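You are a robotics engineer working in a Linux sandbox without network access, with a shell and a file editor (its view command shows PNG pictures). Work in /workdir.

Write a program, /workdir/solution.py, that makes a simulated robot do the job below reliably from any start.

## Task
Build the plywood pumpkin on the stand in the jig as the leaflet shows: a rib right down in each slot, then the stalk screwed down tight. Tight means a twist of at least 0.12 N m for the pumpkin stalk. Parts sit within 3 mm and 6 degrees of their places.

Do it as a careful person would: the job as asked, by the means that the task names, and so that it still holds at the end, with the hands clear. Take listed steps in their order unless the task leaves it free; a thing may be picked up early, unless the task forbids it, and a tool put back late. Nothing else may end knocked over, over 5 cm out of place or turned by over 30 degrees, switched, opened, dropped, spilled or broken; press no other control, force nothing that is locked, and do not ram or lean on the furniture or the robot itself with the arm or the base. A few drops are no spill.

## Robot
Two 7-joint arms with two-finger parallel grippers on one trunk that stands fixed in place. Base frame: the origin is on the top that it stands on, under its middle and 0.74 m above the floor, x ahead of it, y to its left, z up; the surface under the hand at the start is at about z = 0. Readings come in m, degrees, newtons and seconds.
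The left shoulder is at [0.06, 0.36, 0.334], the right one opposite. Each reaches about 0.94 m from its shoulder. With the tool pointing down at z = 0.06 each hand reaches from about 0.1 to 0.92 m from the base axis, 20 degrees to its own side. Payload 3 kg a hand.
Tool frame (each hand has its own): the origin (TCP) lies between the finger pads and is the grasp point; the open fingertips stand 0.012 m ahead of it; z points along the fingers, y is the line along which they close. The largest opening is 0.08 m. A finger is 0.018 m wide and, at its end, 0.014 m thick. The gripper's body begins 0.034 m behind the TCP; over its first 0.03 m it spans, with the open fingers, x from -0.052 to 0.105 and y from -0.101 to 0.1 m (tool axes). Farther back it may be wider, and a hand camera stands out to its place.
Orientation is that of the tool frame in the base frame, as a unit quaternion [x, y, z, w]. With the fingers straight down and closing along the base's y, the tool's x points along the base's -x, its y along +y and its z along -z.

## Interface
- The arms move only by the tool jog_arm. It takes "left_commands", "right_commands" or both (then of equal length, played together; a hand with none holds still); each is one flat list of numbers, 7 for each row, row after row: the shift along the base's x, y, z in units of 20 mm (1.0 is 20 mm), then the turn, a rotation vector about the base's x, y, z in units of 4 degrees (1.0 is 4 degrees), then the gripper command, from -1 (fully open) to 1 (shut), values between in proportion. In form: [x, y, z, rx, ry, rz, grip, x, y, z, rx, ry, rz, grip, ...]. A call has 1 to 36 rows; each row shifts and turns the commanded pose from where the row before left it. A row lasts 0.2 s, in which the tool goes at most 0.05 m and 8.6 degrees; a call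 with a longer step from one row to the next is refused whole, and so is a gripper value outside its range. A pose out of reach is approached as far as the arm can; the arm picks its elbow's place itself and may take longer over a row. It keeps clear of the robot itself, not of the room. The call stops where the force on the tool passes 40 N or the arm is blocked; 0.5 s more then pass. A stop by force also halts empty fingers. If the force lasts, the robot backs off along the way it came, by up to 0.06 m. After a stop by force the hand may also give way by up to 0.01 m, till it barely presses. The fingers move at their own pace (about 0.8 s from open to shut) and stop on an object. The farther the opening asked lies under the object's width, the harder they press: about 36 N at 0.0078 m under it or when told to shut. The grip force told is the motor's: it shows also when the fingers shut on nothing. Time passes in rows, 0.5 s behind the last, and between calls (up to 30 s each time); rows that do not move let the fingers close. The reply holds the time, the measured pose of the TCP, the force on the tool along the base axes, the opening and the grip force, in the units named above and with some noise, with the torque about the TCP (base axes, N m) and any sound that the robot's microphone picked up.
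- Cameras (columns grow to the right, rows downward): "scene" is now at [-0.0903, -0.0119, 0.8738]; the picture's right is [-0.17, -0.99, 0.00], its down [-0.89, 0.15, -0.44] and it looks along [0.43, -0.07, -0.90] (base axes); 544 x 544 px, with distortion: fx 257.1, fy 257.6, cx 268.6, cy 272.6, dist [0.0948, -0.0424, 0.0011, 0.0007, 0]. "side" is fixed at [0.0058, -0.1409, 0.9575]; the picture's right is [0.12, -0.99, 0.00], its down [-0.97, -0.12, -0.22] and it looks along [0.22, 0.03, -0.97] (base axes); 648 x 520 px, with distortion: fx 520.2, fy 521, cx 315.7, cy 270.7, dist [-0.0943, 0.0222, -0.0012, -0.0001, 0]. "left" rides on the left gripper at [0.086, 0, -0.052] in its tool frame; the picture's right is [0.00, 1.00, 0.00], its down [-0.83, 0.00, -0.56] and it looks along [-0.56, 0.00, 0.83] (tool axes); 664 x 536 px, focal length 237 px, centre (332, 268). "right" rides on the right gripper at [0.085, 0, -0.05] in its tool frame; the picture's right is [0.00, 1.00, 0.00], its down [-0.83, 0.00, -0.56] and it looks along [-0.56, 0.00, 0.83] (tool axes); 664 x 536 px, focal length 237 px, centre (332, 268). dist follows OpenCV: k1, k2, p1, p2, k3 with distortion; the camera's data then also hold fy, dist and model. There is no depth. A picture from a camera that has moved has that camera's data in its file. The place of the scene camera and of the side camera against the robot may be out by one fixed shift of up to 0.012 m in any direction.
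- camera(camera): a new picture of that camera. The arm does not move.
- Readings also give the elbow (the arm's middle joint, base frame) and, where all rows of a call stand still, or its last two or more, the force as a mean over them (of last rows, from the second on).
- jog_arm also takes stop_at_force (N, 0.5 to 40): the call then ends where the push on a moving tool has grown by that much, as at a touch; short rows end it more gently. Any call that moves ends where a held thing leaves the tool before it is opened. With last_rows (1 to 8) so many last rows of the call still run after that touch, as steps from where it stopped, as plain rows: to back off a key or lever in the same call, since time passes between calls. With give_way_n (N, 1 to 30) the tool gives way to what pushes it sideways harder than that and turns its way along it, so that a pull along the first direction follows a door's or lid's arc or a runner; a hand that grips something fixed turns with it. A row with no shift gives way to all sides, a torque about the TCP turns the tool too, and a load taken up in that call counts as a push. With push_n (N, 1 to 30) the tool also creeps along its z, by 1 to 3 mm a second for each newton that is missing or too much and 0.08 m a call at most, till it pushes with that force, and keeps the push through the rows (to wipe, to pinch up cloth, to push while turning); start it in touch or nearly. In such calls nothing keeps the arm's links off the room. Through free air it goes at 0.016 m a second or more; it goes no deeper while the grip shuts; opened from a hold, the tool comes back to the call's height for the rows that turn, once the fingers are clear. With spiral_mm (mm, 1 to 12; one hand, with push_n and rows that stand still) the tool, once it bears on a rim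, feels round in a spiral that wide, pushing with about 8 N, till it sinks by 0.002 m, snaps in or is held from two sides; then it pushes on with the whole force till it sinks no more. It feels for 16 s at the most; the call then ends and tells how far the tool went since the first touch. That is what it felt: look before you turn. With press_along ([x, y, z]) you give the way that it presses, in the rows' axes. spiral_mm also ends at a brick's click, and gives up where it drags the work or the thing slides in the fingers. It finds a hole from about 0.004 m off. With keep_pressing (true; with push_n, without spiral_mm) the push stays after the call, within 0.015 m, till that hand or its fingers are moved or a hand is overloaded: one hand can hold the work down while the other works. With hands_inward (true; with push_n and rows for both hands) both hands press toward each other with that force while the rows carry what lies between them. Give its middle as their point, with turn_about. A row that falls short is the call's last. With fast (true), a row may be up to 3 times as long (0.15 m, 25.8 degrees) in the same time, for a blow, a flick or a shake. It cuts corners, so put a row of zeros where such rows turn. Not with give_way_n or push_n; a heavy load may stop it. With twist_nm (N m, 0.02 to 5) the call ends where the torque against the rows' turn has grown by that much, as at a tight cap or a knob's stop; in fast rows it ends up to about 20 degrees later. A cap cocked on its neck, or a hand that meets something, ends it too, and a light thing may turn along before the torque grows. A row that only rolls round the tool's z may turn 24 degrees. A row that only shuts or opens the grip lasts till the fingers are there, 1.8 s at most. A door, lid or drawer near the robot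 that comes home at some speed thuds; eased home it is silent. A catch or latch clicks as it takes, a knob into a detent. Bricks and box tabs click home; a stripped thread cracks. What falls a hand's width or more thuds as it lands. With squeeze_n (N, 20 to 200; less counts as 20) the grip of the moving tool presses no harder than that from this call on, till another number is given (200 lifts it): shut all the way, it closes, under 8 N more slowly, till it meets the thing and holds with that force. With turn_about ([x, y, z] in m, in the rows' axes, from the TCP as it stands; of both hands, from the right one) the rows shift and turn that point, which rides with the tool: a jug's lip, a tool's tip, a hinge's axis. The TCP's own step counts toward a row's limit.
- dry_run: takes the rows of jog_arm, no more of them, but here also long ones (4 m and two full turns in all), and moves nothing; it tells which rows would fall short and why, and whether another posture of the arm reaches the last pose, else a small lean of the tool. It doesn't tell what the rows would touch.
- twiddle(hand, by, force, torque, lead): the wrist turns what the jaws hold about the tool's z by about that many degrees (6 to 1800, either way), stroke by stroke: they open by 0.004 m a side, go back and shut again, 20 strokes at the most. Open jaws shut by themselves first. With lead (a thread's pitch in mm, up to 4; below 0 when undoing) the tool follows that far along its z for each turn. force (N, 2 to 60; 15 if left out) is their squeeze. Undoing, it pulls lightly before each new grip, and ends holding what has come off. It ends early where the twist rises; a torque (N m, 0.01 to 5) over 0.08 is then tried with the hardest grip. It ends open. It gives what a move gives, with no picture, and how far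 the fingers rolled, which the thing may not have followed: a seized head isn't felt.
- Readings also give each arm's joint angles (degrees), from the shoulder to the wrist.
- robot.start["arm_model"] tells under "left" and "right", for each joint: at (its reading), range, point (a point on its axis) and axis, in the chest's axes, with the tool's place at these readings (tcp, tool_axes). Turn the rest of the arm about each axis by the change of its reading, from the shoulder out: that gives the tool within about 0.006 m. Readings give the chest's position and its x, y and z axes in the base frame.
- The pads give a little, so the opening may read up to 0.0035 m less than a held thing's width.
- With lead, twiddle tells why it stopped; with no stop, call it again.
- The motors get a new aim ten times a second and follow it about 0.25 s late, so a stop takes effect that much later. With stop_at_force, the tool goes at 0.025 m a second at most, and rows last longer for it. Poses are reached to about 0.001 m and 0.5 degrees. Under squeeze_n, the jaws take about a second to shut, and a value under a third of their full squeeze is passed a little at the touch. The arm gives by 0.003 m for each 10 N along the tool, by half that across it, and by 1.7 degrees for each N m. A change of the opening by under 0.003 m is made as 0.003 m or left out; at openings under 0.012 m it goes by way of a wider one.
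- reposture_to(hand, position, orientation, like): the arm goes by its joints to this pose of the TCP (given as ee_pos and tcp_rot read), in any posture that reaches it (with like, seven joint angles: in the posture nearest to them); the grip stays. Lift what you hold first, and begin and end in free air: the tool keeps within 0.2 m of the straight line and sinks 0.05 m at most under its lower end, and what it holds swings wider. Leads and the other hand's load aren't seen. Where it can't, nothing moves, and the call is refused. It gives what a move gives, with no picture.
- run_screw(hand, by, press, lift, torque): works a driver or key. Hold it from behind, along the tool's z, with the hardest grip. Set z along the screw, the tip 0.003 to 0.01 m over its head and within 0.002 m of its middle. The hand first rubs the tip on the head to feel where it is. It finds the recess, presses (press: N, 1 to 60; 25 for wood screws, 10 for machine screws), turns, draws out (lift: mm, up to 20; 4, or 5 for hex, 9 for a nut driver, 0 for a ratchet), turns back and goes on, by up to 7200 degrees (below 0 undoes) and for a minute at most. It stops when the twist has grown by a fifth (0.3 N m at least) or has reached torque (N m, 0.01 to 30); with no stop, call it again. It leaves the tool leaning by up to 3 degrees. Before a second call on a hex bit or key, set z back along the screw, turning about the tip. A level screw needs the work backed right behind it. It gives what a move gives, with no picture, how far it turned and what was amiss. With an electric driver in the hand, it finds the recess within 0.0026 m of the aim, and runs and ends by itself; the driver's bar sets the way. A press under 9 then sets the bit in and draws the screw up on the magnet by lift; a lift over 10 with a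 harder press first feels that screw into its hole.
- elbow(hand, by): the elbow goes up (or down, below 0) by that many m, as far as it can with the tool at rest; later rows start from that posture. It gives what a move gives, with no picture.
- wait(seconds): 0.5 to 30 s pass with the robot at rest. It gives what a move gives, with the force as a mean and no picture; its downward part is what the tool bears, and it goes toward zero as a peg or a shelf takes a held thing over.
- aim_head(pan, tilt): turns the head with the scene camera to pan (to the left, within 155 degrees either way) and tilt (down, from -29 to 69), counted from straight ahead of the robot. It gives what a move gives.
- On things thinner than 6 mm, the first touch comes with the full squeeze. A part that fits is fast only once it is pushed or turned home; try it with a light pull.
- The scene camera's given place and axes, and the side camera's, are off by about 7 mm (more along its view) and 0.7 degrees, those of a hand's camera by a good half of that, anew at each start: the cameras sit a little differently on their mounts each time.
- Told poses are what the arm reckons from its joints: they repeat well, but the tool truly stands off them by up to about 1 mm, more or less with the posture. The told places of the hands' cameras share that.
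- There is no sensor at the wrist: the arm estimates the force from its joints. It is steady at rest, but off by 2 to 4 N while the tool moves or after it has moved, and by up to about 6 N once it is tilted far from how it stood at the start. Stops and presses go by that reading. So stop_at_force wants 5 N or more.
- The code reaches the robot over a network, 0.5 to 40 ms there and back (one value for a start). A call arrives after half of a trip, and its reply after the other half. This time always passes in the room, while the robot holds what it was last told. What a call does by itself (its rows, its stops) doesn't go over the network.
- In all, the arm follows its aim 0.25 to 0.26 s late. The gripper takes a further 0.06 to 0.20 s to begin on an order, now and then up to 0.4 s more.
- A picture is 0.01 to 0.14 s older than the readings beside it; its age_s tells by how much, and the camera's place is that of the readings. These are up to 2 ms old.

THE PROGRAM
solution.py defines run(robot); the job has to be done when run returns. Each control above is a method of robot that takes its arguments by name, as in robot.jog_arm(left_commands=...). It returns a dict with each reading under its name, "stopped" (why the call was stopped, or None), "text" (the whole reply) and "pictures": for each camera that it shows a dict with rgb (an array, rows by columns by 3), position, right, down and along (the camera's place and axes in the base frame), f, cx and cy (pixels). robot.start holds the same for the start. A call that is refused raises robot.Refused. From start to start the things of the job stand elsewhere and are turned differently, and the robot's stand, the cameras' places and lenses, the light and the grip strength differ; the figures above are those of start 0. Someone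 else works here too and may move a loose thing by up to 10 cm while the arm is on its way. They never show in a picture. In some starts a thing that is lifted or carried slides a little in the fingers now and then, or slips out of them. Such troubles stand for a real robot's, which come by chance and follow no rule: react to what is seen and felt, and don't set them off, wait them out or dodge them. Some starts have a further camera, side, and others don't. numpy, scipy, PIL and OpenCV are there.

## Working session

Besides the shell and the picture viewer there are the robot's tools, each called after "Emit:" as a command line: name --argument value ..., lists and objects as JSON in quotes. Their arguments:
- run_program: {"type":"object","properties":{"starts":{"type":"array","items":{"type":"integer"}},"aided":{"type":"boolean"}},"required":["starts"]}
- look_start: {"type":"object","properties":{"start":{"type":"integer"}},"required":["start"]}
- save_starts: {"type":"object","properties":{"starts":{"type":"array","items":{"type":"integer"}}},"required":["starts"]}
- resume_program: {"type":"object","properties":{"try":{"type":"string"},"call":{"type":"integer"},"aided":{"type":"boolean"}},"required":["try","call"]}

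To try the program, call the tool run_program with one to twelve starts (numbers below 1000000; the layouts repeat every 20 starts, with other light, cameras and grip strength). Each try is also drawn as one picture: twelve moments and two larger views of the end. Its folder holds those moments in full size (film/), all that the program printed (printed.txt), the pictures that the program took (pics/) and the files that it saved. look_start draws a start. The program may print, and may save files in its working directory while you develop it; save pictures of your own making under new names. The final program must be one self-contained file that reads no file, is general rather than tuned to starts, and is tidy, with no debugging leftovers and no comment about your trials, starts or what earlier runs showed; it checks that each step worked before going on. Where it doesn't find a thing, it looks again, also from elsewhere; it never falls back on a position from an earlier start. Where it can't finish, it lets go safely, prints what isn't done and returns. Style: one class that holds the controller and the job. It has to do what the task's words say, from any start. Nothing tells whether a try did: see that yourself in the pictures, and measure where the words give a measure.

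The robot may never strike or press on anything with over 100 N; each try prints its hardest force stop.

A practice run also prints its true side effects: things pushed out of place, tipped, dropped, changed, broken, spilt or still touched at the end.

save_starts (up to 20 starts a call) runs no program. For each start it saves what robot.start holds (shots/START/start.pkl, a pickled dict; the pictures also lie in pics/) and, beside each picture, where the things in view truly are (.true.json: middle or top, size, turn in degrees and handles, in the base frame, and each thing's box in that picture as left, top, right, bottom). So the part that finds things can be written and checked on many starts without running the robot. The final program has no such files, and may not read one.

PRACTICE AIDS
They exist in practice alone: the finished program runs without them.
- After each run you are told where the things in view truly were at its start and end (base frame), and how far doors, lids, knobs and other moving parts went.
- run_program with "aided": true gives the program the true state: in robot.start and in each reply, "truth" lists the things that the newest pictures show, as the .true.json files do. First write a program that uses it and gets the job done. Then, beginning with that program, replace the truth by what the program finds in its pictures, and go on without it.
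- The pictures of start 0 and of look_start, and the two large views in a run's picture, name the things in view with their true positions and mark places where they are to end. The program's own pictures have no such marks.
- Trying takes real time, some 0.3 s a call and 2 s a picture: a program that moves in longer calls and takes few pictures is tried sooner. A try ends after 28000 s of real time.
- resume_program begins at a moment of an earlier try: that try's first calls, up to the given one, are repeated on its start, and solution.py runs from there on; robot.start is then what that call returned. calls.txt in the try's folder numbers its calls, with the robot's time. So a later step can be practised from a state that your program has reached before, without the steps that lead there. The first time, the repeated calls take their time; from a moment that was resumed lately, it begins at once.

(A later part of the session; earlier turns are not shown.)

```bash
cd /workdir; mkdir -p v; cat > /tmp/a.py <<'E'
import pickle,cv2,numpy as np
ims=[]
for i in range(20):
    s=pickle.load(open(f'shots/{i}/start.pkl','rb'))
    im=s['pictures']['side']['rgb']
    ims.append(cv2.resize(im,(388,312),interpolation=cv2.INTER_AREA))
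cv2.imwrite('v/side_all.png',np.vstack([np.hstack(ims[r*5:r*5+5]) for r in range(4)])[:,:,::-1])
ims=[]
for i in range(20):
    s=pickle.load(open(f'shots/{i}/start.pkl','rb'))
    im=s['pictures']['scene']['rgb']
    ims.append(cv2.resize(im,(388,388),interpolation=cv2.INTER_AREA))
cv2.imwrite('v/scene_all.png',np.vstack([np.hstack(ims[r*5:r*5+5]) for r in range(4)])[:,:,::-1])
s=pickle.load(open(f'shots/0/start.pkl','rb'))
im=s['pictures']['left']['rgb']
cv2.imwrite('v/l0.png',cv2.resize(im[::-1,::-1],None,fx=2.2,fy=2.2,interpolation=cv2.INTER_CUBIC)[:,:,::-1])
E
python3 /tmp/a.py
```

```text
(no output)
```

View /workdir/v/l0.png

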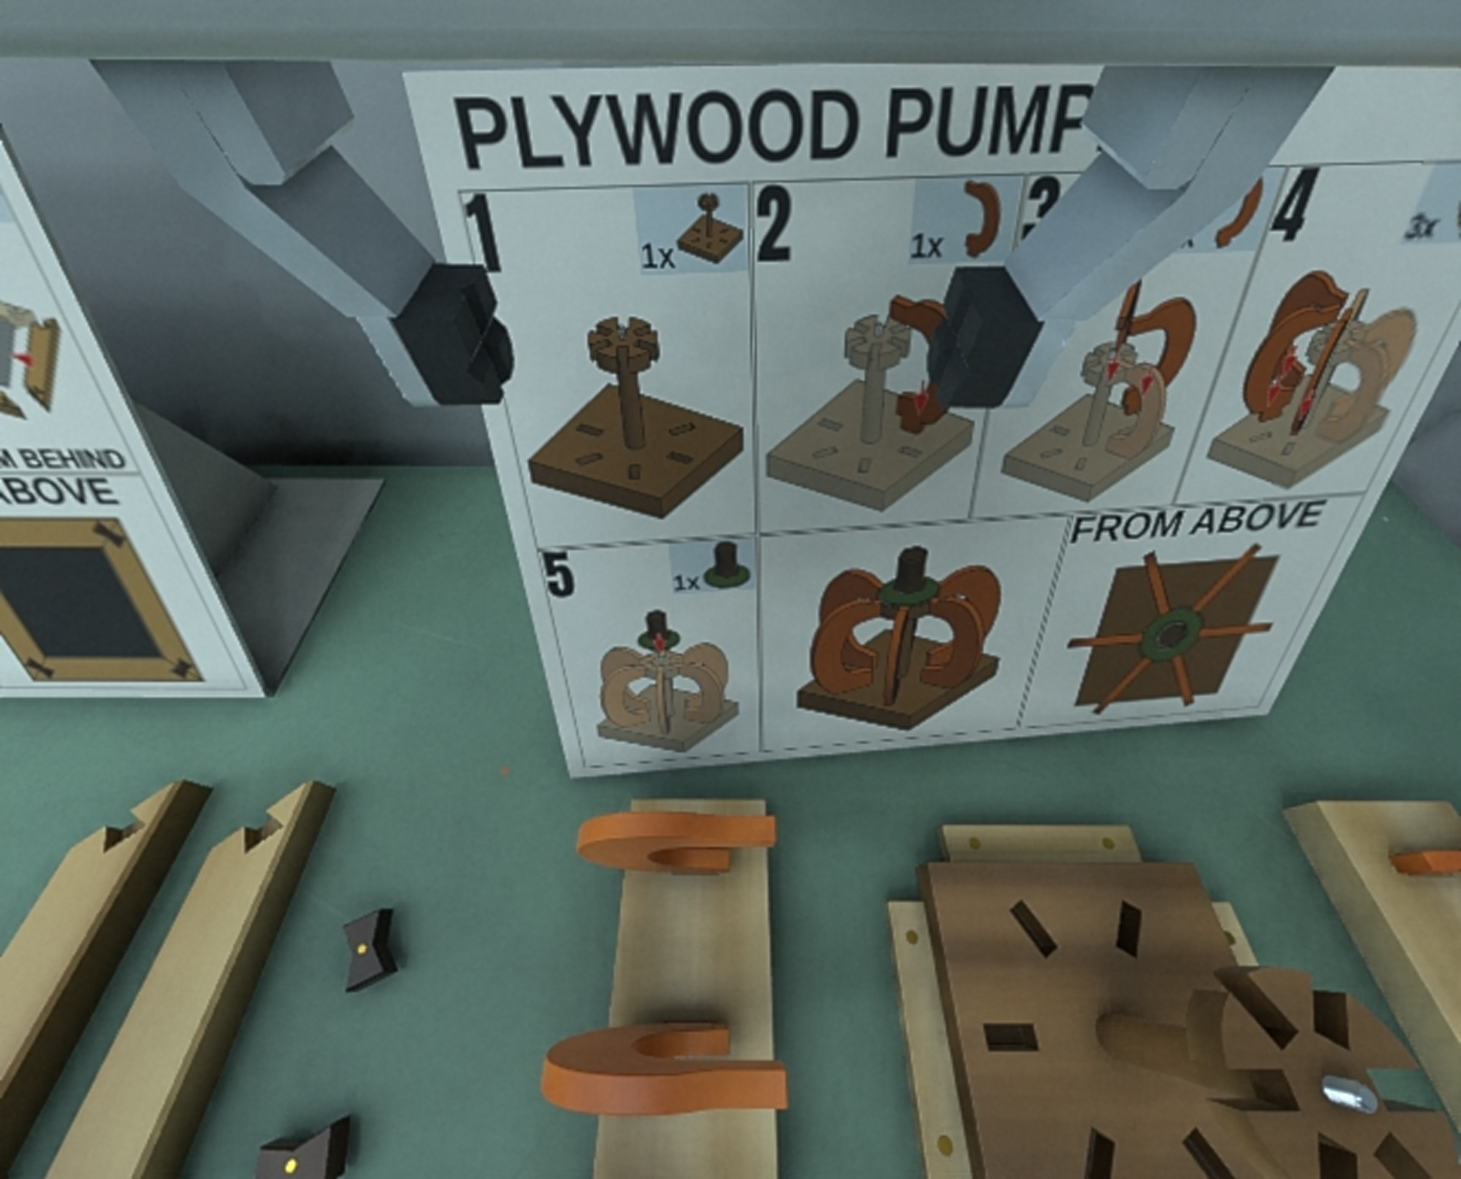

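View /workdir/v/side_all.png

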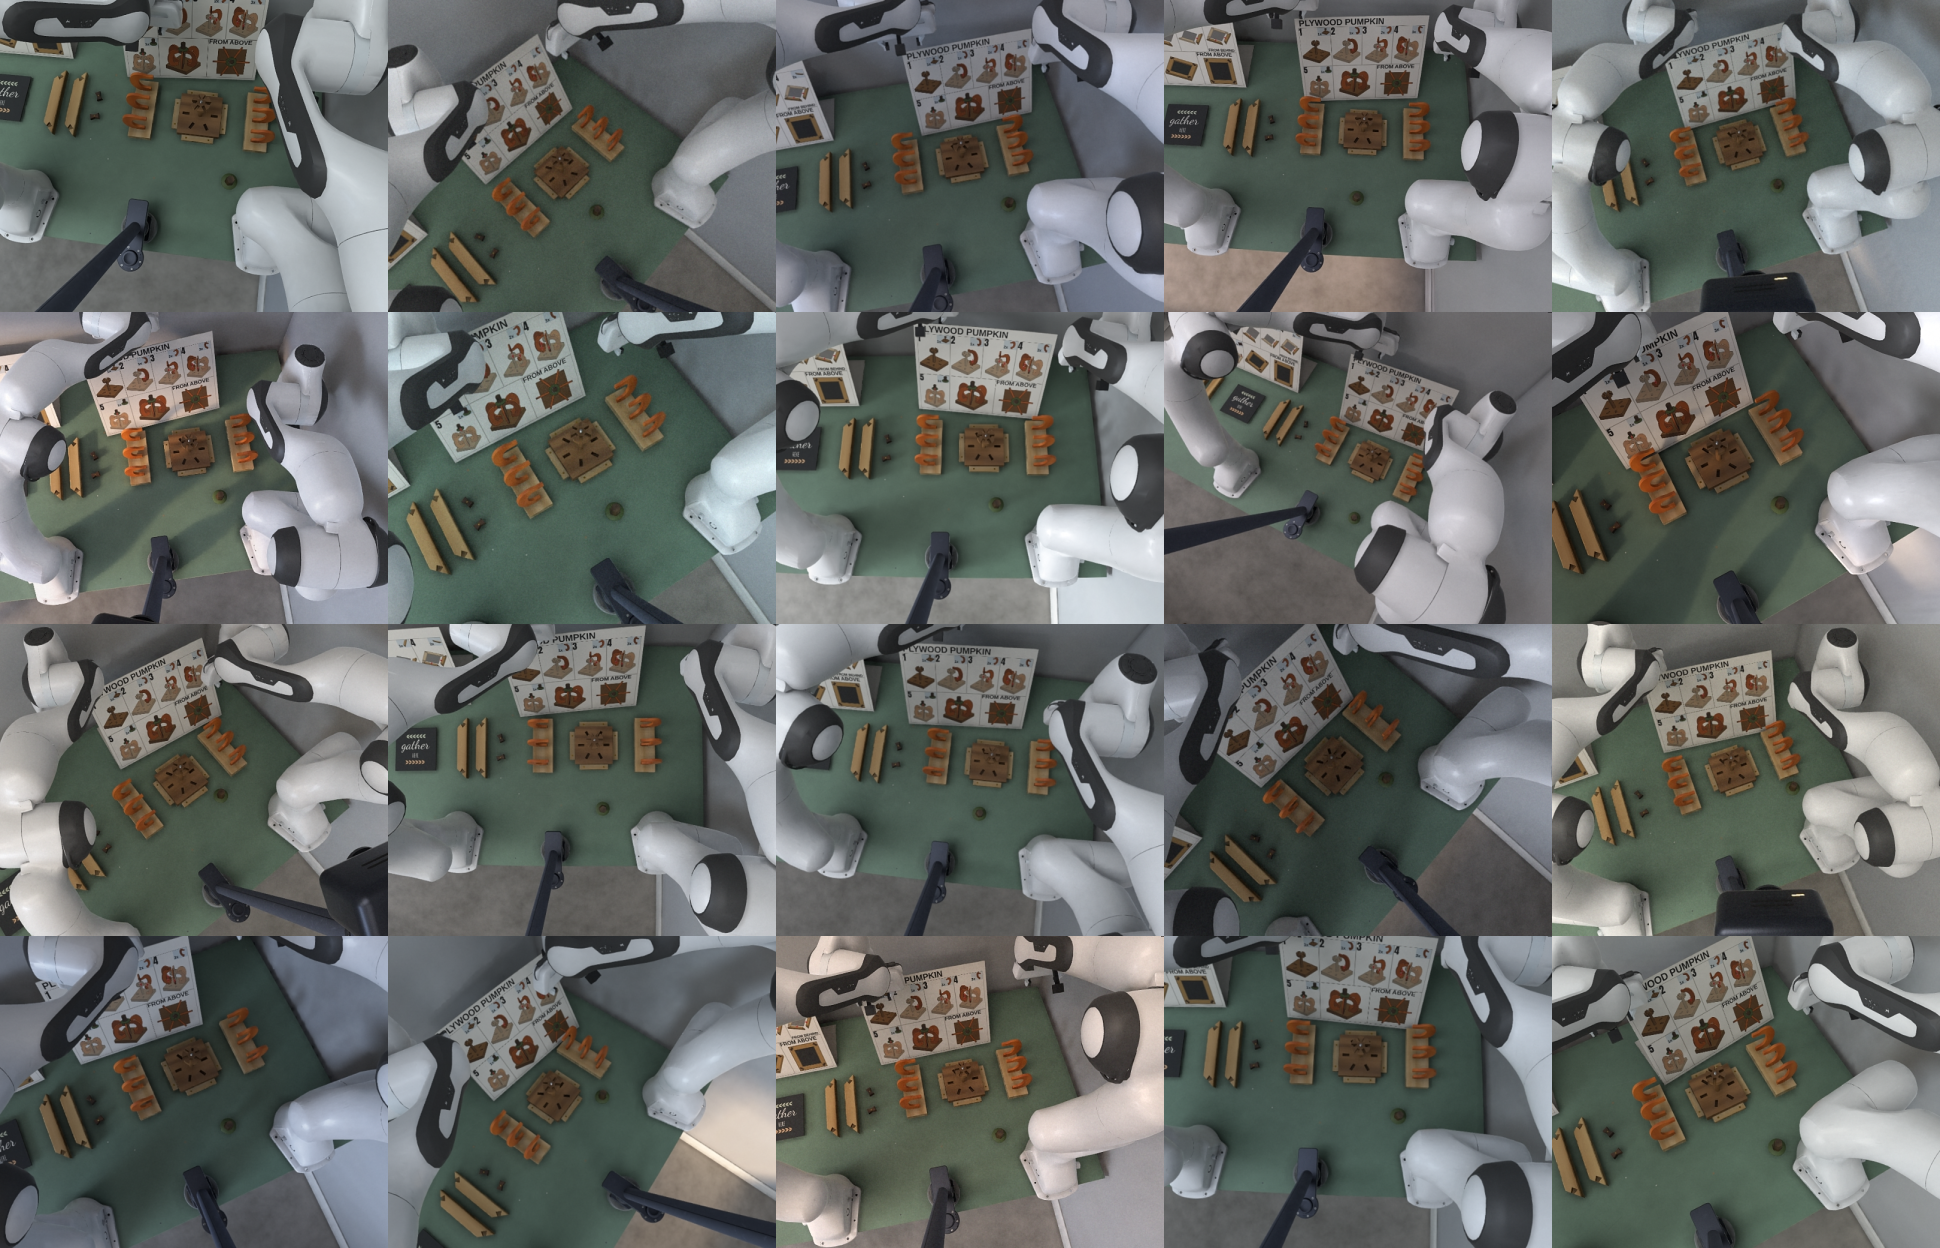

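View /workdir/v/scene_all.png

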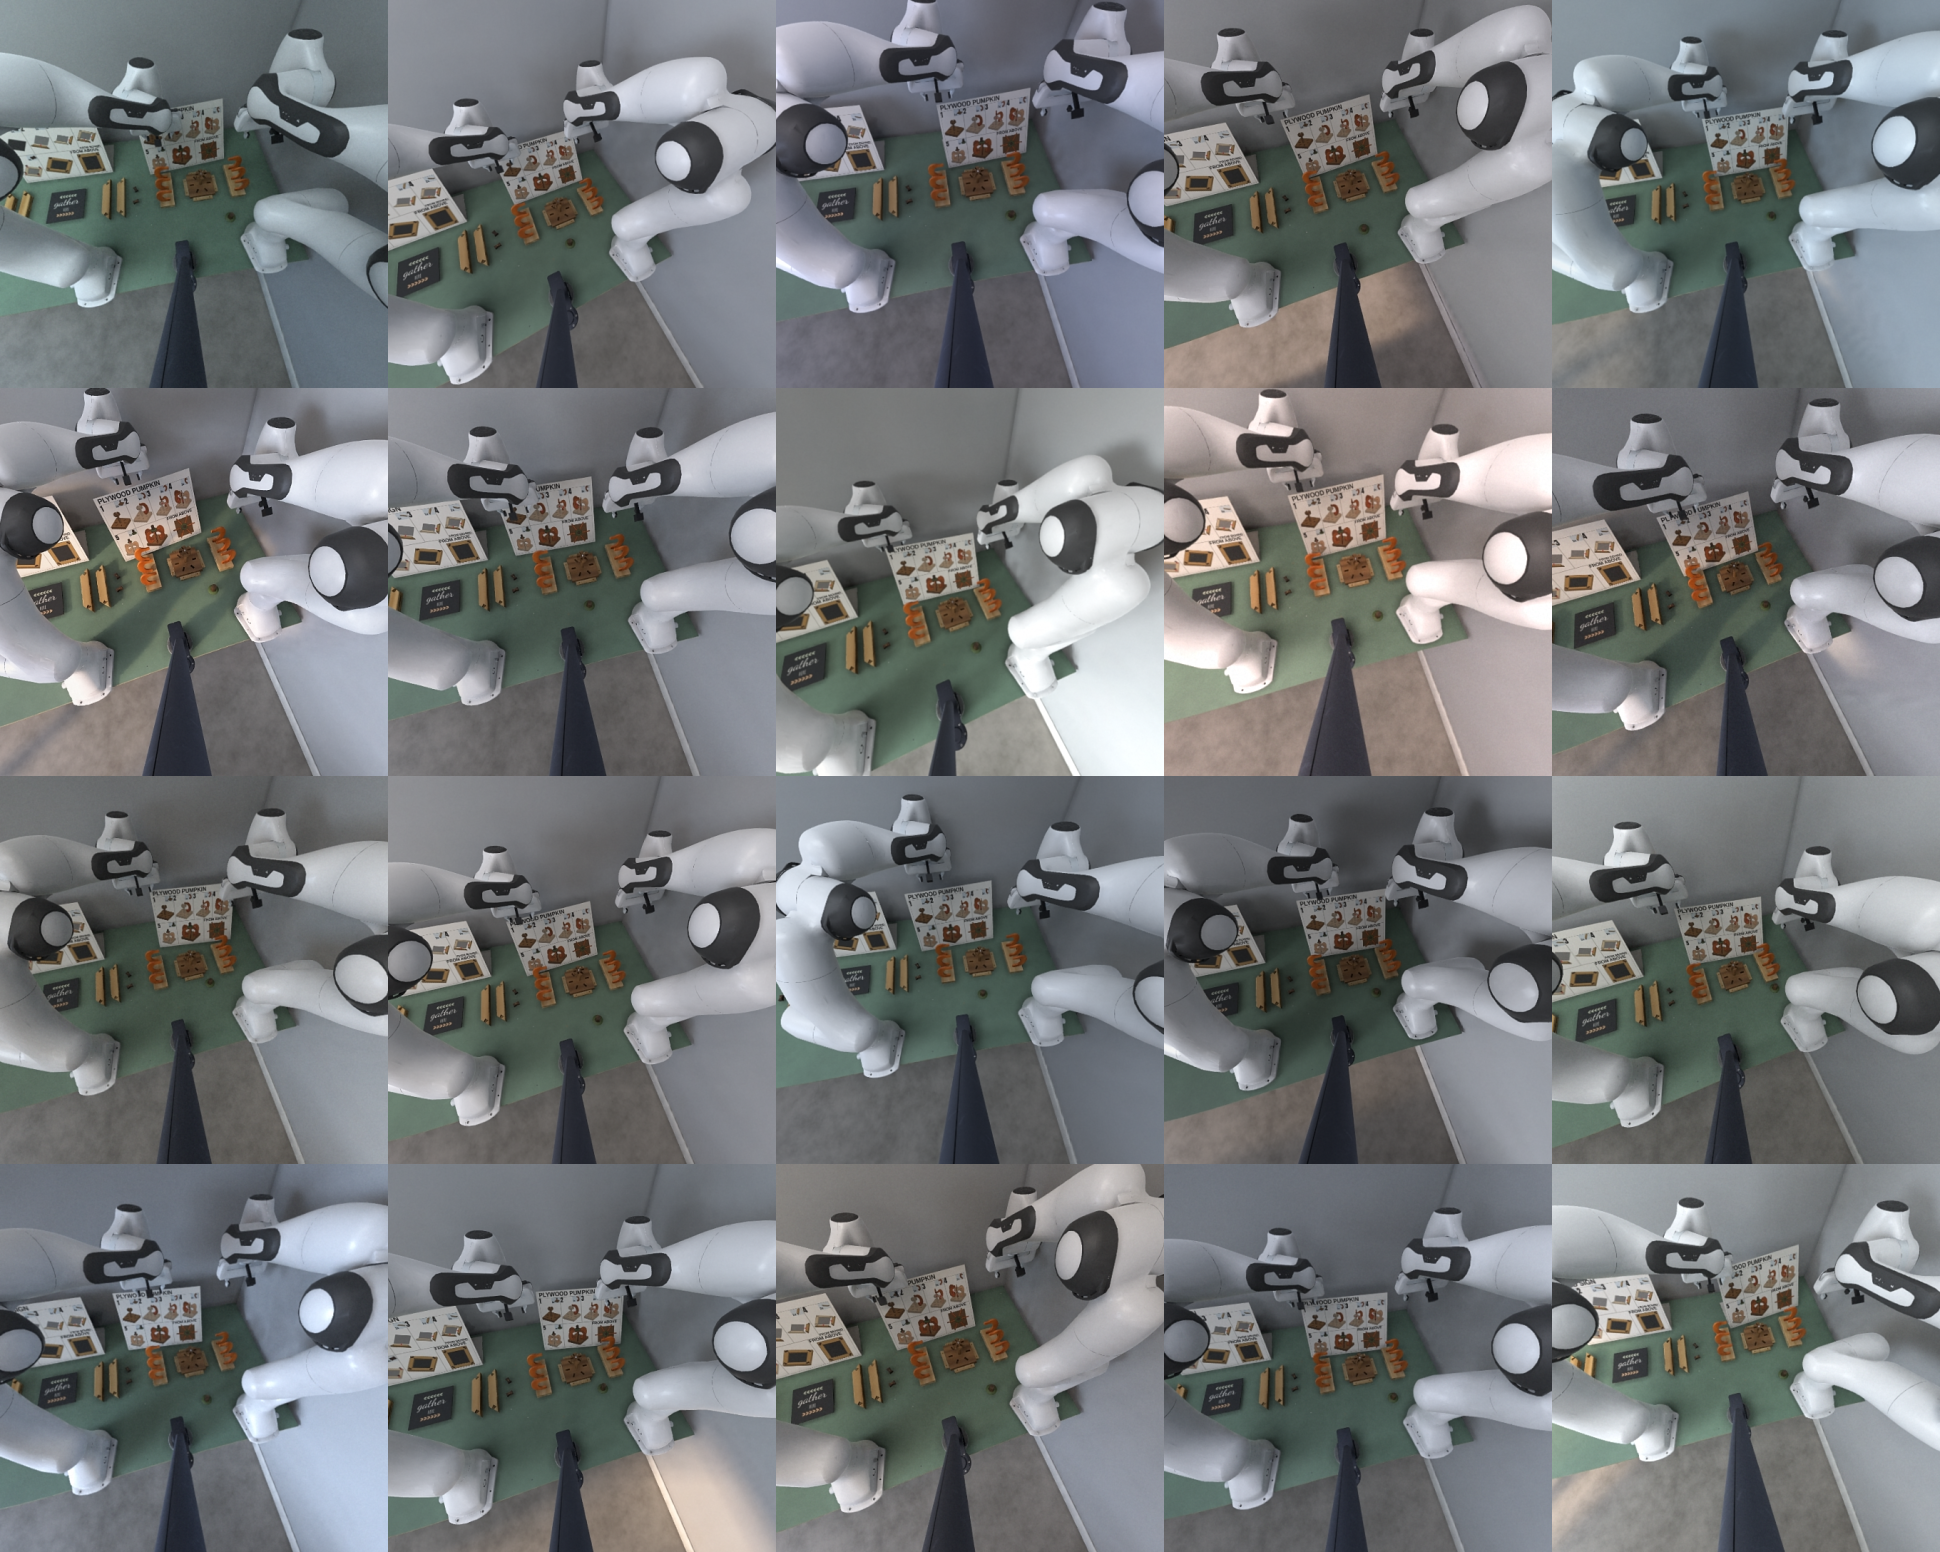

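```bash
cd /workdir; cat > lib0.py <<'E'
import numpy as np, pickle, time
from scipy.spatial.transform import Rotation as Rot
DOWN=np.diag([-1.,1.,-1.])
def down(yaw=0,pitch=0,roll=0):
    return Rot.from_euler('z',yaw,degrees=True).as_matrix()@DOWN@Rot.from_euler('yx',[pitch,roll],degrees=True).as_matrix()
class B:
    def __init__(s,robot):
        s.r=robot; s.last=robot.start; s.grip={'left':-1,'right':-1}; s.log=[]
    def pose(s,h):
        return np.array(s.last[h+'_ee_pos']),Rot.from_quat(s.last[h+'_tcp_rot']).as_matrix()
    def call(s,name,**k):
        t=time.time(); r=getattr(s.r,name)(**k)
        if 't' in r: s.last=r
        return r
    def go(s,h,p=None,R=None,step=0.04,astep=8,grip=None,**k):
        p0,R0=s.pose(h)
        p=p0 if p is None else np.array(p,float); R=R0 if R is None else R
        if grip is not None: s.grip[h]=grip
        d=p-p0; w=np.degrees(Rot.from_matrix(R@R0.T).as_rotvec())
        n=max(1,int(np.ceil(max(np.linalg.norm(d)/step,np.linalg.norm(w)/astep))))
        row=[*(d/n/0.02),*(w/n/4),s.grip[h]]
        while n>0:
            m=min(n,36); n-=m
            r=s.call('jog_arm',**{h+'_commands':[float(x) for x in row*m]},**k)
            if r['stopped']: break
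        p1,R1=s.pose(h)
        print(f"go {h} t={r['t']} {np.round(p1,4)} err {np.round((p1-p)*1000,1)} {np.round(np.degrees(Rot.from_matrix(R1@R.T).as_rotvec()),2)} F{r[h+'_contact_force']} T{r[h+'_torque']} w{r[h+'_gripper_width']} q{r[h+'_joint angles']} {r['stopped']} {list(r.get('pictures',{}))}")
        return r
    def snap(s,cam,tag=''):
        r=s.call('camera',camera=cam)
        s.log.append(dict(tag=tag,cam=cam,reply=r))
        return r
    def save(s,name='log.pkl'):
        pickle.dump(s.log,open(name,'wb'))
E
cat > ex1.py <<'E'
def run(robot):
    b=B(robot)
    try:
        p,_=b.pose('left')
        r=b.go('left',[p[0],p[1],0.36]); print(r['text']); print(r.keys())
        b.go('right',[0.40,-0.40,0.45])
        b.go('left',[0.40,-0.08,0.33],down(0))
        r=b.snap('left','leaflet'); print(r['text']); print(r.keys())
        b.go('left',[0.42,-0.08,0.26],down(0,-20)); b.snap('left','leaflet2')
        b.go('left',[0.42,-0.135,0.24],down(0)); b.snap('left','st0')
        b.go('left',[0.40,-0.135,0.18],down(0)); b.snap('left','st1')
        b.go('left',[0.33,-0.135,0.18],down(0)); b.snap('left','st2')
        b.go('left',[0.365,-0.20,0.19],down(-90)); b.snap('left','st3')
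        b.go('left',[0.365,-0.13,0.19],down(-90)); b.snap('left','st4')
        b.go('left',[0.30,-0.135,0.19],down(-170)); b.snap('left','st5')
        b.go('left',[0.365,-0.135,0.2],down(-60)); b.snap('left','st6')
        b.go('left',[0.365,-0.07,0.19],down(60)); b.snap('left','st7')
        b.go('left',[0.25,0.051,0.2],down(0)); b.snap('left','rib0')
        b.go('left',[0.22,0.051,0.05],down(0)); b.snap('left','rib1')
        b.go('left',[0.24,0.051,0.04],down(0)); b.snap('left','rib2')
        b.go('left',[0.24,0.0,0.04],down(0)); b.snap('left','rib3')
        b.go('left',[0.24,-0.135,0.05],down(0)); b.snap('left','stside')
        b.go('left',[0.2,-0.135,0.10],down(-90)); b.snap('left','stalk0')
        b.go('left',[0.17,-0.19,0.05],down(-90)); b.snap('left','stalk1')
        b.go('left',[0.17,-0.247,0.10],down(-90)); b.snap('left','stalk2')
        b.go('left',[0.25,-0.15,0.25],down(-90)); b.snap('left','over')
    finally:
        b.save()
E
cat lib0.py ex1.py > solution.py
```

```text
(no output)
```

Emit:
run_program --starts '[0]' --aided true

```text
start 0: the program ran to its end; ended at 35 s after 40 calls; force stops 0; side effects: none; picture: runs/002_start0/film.png
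truly, at the start (base frame, m): pumpkin rib middle [0.3, 0.051, 0.067], turned 90.0 degrees; pumpkin rib middle [0.365, 0.051, 0.067], turned 90.0 degrees; pumpkin rib middle [0.43, 0.051, 0.067], turned 90.0 degrees; pumpkin rib middle [0.3, -0.321, 0.067], turned -90.0 degrees; pumpkin rib middle [0.365, -0.321, 0.067], turned -90.0 degrees; pumpkin rib middle [0.43, -0.321, 0.067], turned -90.0 degrees; pumpkin stalk middle [0.17, -0.247, 0.021], turned -78.0 degrees; pumpkin leaflet middle [0.59, -0.081, 0.133], turned -85.0 degrees; slotted oak stand middle [0.365, -0.135, 0.064], turned -90.0 degrees; bow-tie wedge middle [0.395, 0.2, 0.007], turned -20.0 degrees; bow-tie wedge middle [0.325, 0.2, 0.007], turned -120.0 degrees; grooved frame rail middle [0.36, 0.27, 0.011], turned 0.0 degrees; grooved frame rail middle [0.36, 0.34, 0.011], turned 0.0 degrees
truly, at the end (base frame, m): pumpkin rib middle [0.3, 0.051, 0.067], turned 90.0 degrees; pumpkin rib middle [0.365, 0.051, 0.067], turned 90.0 degrees; pumpkin rib middle [0.43, 0.051, 0.067], turned 90.0 degrees; pumpkin rib middle [0.3, -0.321, 0.067], turned -90.0 degrees; pumpkin rib middle [0.365, -0.321, 0.067], turned -90.0 degrees; pumpkin rib middle [0.43, -0.321, 0.067], turned -90.0 degrees; pumpkin stalk middle [0.17, -0.247, 0.021], turned -78.0 degrees; slotted oak stand middle [0.365, -0.135, 0.064], turned -90.0 degrees; pumpkin leaflet middle [0.59, -0.081, 0.133], turned -85.0 degrees; bow-tie wedge middle [0.325, 0.2, 0.007], turned -120.0 degrees; bow-tie wedge middle [0.395, 0.2, 0.007], turned -20.0 degrees
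3655 -0.2     0.1894] err [ 0.5  0.  -0.6] [ 0.32 -0.32 -0.16] F[-0.4, 0.2, -0.4] T[-0.12, -0.02, -0.03] w0.08 q[34.5, 27.9, 29.7, 106.0, -17.9, 50.8, -17.4] None []
go left t=12.2 [ 0.3644 -0.1297  0.1904] err [-0.6  0.3  0.4] [-0.41 -0.24 -0.  ] F[0.9, -1.3, -0.6] T[0.29, -0.02, 0.04] w0.08 q[27.4, 17.7, 31.5, 121.0, -13.2, 44.1, -22.9] None []
go left t=15.0 [ 0.3    -0.1352  0.1907] err [ 0.  -0.2  0.7] [ 0.04 -0.46 -0.13] F[1.3, 0.2, 1.0] T[0.08, -0.02, 0.02] w0.08 q[18.5, 16.4, 46.3, 126.1, -17.8, 43.6, -93.4] None []
go left t=18.4 [ 0.3641 -0.1353  0.2   ] err [-0.9 -0.3  0. ] [-0.24  0.27  0.25] F[-0.2, -0.1, -0.1] T[-0.03, -0.03, 0.04] w0.08 q[31.4, 16.9, 27.9, 119.4, -10.4, 46.0, 5.8] None []
go left t=21.9 [ 0.3653 -0.0691  0.1896] err [ 0.3  0.9 -0.4] [ 0.06 -0.1   0.1 ] F[0.7, -0.1, -0.9] T[-0.01, -0.04, -0.03] w0.08 q[40.4, 8.4, 14.2, 131.3, -3.4, 40.6, 117.1] None []
go left t=24.1 [0.2501 0.0512 0.2   ] err [0.1 0.2 0. ] [-0.11  0.23 -0.46] F[-0.5, -0.6, 0.2] T[0.09, -0.16, 0.02] w0.08 q[46.2, -19.7, 13.3, 161.3, 7.5, 38.2, 52.4] None []
go left t=25.4 [0.2204 0.0506 0.0499] err [ 0.4 -0.4 -0.1] [ 0.23 -0.23  0.23] F[1.3, 0.1, -1.4] T[0.01, 0.14, 0.05] w0.08 q[47.6, 10.7, 10.3, 163.0, -18.5, 6.8, 76.3] None []
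go left t=26.2 [0.2406 0.0509 0.0393] err [ 0.6 -0.1 -0.7] [ 0.11 -0.11  0.23] F[-0.2, 0.2, 0.8] T[-0.05, 0.01, 0.01] w0.08 q[46.8, 14.0, 7.8, 160.7, -20.2, 5.8, 74.7] None []
go left t=27.2 [ 0.2385 -0.0004  0.0406] err [-1.5 -0.4  0.6] [-0.23  0.   -0.34] F[-0.3, 1.1, -0.5] T[-0.17, 0.0, 0.03] w0.08 q[49.2, 17.2, 10.5, 153.4, -17.8, 9.9, 76.4] None []
go left t=28.5 [ 0.2406 -0.1344  0.0505] err [0.6 0.6 0.5] [0.34 0.23 0.23] F[1.0, 1.4, 1.0] T[-0.13, 0.18, -0.03] w0.08 q[55.4, 27.3, 12.9, 130.4, -14.4, 24.0, 80.3] None []
go left t=31.5 [ 0.2004 -0.1359  0.0995] err [ 0.4 -0.9 -0.5] [-0.16  0.32 -0.16] F[0.5, 0.4, -0.2] T[0.02, 0.09, 0.07] w0.08 q[37.1, 22.5, 34.7, 133.4, -24.9, 30.2, 1.4] None []
go left t=32.5 [ 0.1697 -0.1895  0.0499] err [-0.3  0.5 -0.1] [ 0.24 -0.08  0.16] F[0.5, 0.6, -0.4] T[0.02, -0.06, 0.09] w0.08 q[48.4, 34.6, 28.2, 122.1, -32.1, 30.7, 10.8] None []
go left t=33.5 [ 0.1695 -0.2399  0.0938] err [-0.5  7.1 -6.2] [ 0.08 -0.08  0.16] F[-0.8, 0.6, 0.3] T[-0.15, -0.04, 0.02] w0.08 q[49.4, 35.3, 31.1, 112.7, -28.1, 39.6, 8.1] None []
go left t=35.0 [ 0.2502 -0.1497  0.2495] err [ 0.2  0.3 -0.5] [-0.32  0.16  0.16] F[0.9, 0.1, -1.0] T[-0.07, 0.01, -0.01] w0.08 q[28.4, 6.5, 41.7, 125.4, -5.3, 49.7, -16.7] None []
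```

```bash
cd /workdir; ls runs/002_start0 runs/002_start0/pics | head -50; head -c 3800 runs/002_start0/printed.txt; head -5 runs/002_start0/calls.txt | cut -c1-300
```

```text
runs/002_start0:
calls.txt
film
film.png
log.pkl
pics
printed.txt
solution.py

runs/002_start0/pics:
000_left.json
000_left.png
000_right.json
000_right.png
000_scene.json
000_scene.png
000_side.json
000_side.png
004_left.json
004_left.png
007_left.json
007_left.png
009_left.json
009_left.png
011_left.json
011_left.png
013_left.json
013_left.png
016_left.json
016_left.png
018_left.json
018_left.png
020_left.json
020_left.png
023_left.json
023_left.png
025_left.json
025_left.png
028_left.json
028_left.png
030_left.json
030_left.png
032_left.json
032_left.png
034_left.json
034_left.png
036_left.json
036_left.png
039_left.json
039_left.png
go left t=1.2 [0.4835 0.0309 0.3604] err [-0.3  0.2  0.4] [ 0.    0.   -0.11] F[0.0, 1.5, -0.8] T[-0.16, -0.11, 0.02] w0.08 q[33.3, -3.1, 4.5, 118.0, 0.3, 65.1, 37.6] None []
t: 1.2
left_ee_pos: [0.4835, 0.0309, 0.3604]
left_tcp_rot: [0.001, 1.0, 0.0, 0.0]
left_contact_force: [0.0, 1.5, -0.8]
left_torque: [-0.16, -0.11, 0.02]
left_gripper_width: 0.08
left_grip_force: 0.0
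left_joint angles: [33.3, -3.1, 4.5, 118.0, 0.3, 65.1, 37.6]
left_elbow: [0.1111, 0.319, 0.6538]
right_ee_pos: [0.3526, -0.3331, 0.3553]
right_tcp_rot: [0.002, 1.0, 0.0, -0.001]
right_contact_force: [0.0, 0.0, 0.0]
right_torque: [0.0, 0.0, 0.0]
right_gripper_width: 0.08
right_grip_force: 0.0
right_joint angles: [1.1, -49.1, 3.6, 157.1, 2.9, 72.0, 2.7]
right_elbow: [-0.1249, -0.3579, 0.6031]
left joints allow a turn about the tool's z of: [240.0, -80.0]
chest position: [0.0002, 0.0, 0.3341]
chest axes: [[1.0, 0.0, 0.0], [0.0, 1.0, 0.0], [0.0, 0.0, 1.0]]
head pan, tilt: [-9.6, 64.1]
dict_keys(['stopped', 'text', 't', 'left_ee_pos', 'left_tcp_rot', 'left_contact_force', 'left_torque', 'left_gripper_width', 'left_grip_force', 'left_joint angles', 'left_elbow', 'right_ee_pos', 'right_tcp_rot', 'right_contact_force', 'right_torque', 'right_gripper_width', 'right_grip_force', 'right_joint angles', 'right_elbow', "left joints allow a turn about the tool's z of", 'chest position', 'chest axes', 'head pan, tilt', 'truth', 'pictures'])
go right t=2.5 [ 0.4    -0.4006  0.4505] err [ 0.  -0.6  0.5] [ 0.11 -0.   -0.  ] F[-1.6, -0.2, -1.2] T[0.03, -0.08, -0.1] w0.08 q[-2.7, -39.5, -3.1, 137.6, -1.9, 82.0, -4.6] None []
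go left t=4.0 [ 0.3998 -0.0801  0.3301] err [-0.2 -0.1  0.1] [0.11 0.   0.  ] F[0.0, 0.7, 0.2] T[-0.12, -0.13, 0.1] w0.08 q[39.9, 1.6, 12.5, 116.9, -0.5, 61.6, 52.6] None []
taken
dict_keys(['stopped', 'text', 'taken', 'truth', 'pictures'])
go left t=5.1 [ 0.4201 -0.0802  0.2599] err [ 0.1 -0.2 -0.1] [-0.09  0.08 -0.13] F[-0.1, 0.2, -0.9] T[-0.06, -0.2, -0.02] w0.08 q[41.2, 4.1, 12.2, 128.3, -27.3, 38.6, 73.3] None []
go left t=6.3 [ 0.4198 -0.1357  0.2399] err [-0.2 -0.7 -0.1] [0.23 0.   0.  ] F[-1.3, 1.8, -0.7] T[-0.03, -0.17, -0.05] w0.08 q[39.2, 17.1, 15.9, 110.6, -5.9, 53.2, 58.0] None []
go left t=7.3 [ 0.4003 -0.1344  0.18  ] err [0.3 0.6 0. ] [-0.11 -0.11  0.  ] F[-0.2, 0.1, 0.5] T[0.01, -0.04, 0.04] w0.08 q[40.5, 20.4, 15.6, 115.9, -7.7, 44.5, 60.7] None []
go left t=8.3 [ 0.3304 -0.1348  0.1803] err [0.4 0.2 0.3] [-0.34 -0.11  0.11] F[2.3, 0.6, 0.5] T[-0.05, 0.35, 0.0] w0.08 q[43.6, 15.1, 18.0, 124.1, -6.9, 41.4, 66.2] None []
go left t=11.2 [ 0.3655 -0.2     0.1894] err [ 0.5  0.  -0.6] [ 0.32 -0.32 -0.16] F[-0.4, 0.2, -0.4] T[-0.12, -0.02, -0.03] w0.08 q[34.5, 27.9, 29.7, 106.0, -17.9, 50.8, -17.4] None []
go left t=12.2 [ 0.3644 -0.1297  0.1904] err [-0.6  0.3  0.4] [-0.41 -0.24 -0.  ] F[0.9, -1.3, -0.6] T[0.29, -0.02, 0.04] w0.08 q[27.4, 17.7, 31.5, 121.0, -13.2, 44.1, -22.9] None []
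go left t=15.0 [ 0.3    -0.1352  0.1907] err [ 0.  -0.2  0.7] [ 0.04 -0.46 -0.13] F[1.3, 0.2, 1.0] T[0.08, -0.02, 0.02] w0.08 q[18.5, 16.4, 46.3, 126.1, -17.8, 43.6, -93.4] None []
go left t=18.4 [ 0.3641 -0.1353  0.2   ] err [-0.9 -0.3  0. ] [-0.24  0.27  0.25] F[-0.2, -0.1, -0.1] T[-0.03, -0.03, 0.04] w0.08 q[31.4, 16.9, 27.9, 119.4, -10.4, 46.0, 5.8] None []
go left t=21.9 [ 0.3653 -0.0691  0.1896] err [ 0.3  0.9 -0.4] [ 0.06 -0.1   0.1 ] F[0.7, -0.1, -0.9] T[-0.01, -0.04, -0.03] w0.08 q[40.4, 8.4, 14.2, 131.3, -3.4, 40.6, 117.1] None []
go left t=24.1 [0.2501 0.0512 0.2   ] err [0.1 0.2 0. ] [-0.11  0.23 -0.46] F[-0.5, -0.6, 0.2] T[0.09, -0.16, 0.02] w0.08 q[46.2, -19.7, 13.3, 161.3, 7.5, 38.2, 52.4] None []
go left t=25.4 [0.2204 0.0506 0.0499] err [ 0.4 -0.4 -0.1] [ 0.23 -0.23  0.23] F[1.3, 0.1, -1.4] T[0.01, 0.14, 0.05] w0.08 q[47.6, 10.7, 10.3, 163.0, -18.5, 6.8,1 1.2 s jog_arm
2 2.5 s jog_arm
3 4.0 s jog_arm
4 4.0 s camera
5 5.1 s jog_arm
```

```bash
cd /workdir; cat > show.py <<'E'
import pickle,cv2,numpy as np,sys
def sheet(ims,cols,scale=1,out='v/s.png',tags=None):
    ims=[cv2.resize(np.ascontiguousarray(i),None,fx=scale,fy=scale,interpolation=cv2.INTER_CUBIC if scale>=1 else cv2.INTER_AREA) for i in ims]
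    if tags:
        for i,t in zip(ims,tags): cv2.putText(i,str(t),(5,18),0,0.6,(255,255,0),1,cv2.LINE_AA)
    H=max(i.shape[0] for i in ims);W=max(i.shape[1] for i in ims)
    ims=[np.pad(i,((0,H-i.shape[0]),(0,W-i.shape[1]),(0,0))) for i in ims]
    while len(ims)%cols: ims.append(np.zeros_like(ims[0]))
    cv2.imwrite(out,np.vstack([np.hstack(ims[r:r+cols]) for r in range(0,len(ims),cols)])[:,:,::-1])
def load(run,name='log.pkl'):
    L=pickle.load(open(f'{run}/{name}','rb'))
    return L
def pic(e): return e['reply']['pictures'][e['cam']]
E
python3 -c "
from show import *
L=load('runs/002_start0')
sheet([pic(e)['rgb'][::-1,::-1] for e in L[2:11]],3,0.9,'v/s.png',[e['tag'] for e in L[2:11]])
sheet([pic(e)['rgb'][::-1,::-1] for e in L[11:]],3,0.9,'v/s2.png',[e['tag'] for e in L[11:]])
sheet([pic(L[1])['rgb'][::-1,::-1]],1,2,'v/s3.png')
print({k:v for k,v in pic(L[1]).items() if k!='rgb'})
"
```

```text
{'position': array([ 0.322 , -0.0795,  0.2789]), 'right': array([ 0.0039,  1.    , -0.0029]), 'down': array([5.854e-01, 1.000e-04, 8.108e-01]), 'along': array([ 0.8107, -0.0048, -0.5854]), 'f': 237.0, 'cx': 332.0, 'cy': 268.0, 'age_s': 0.029}
```

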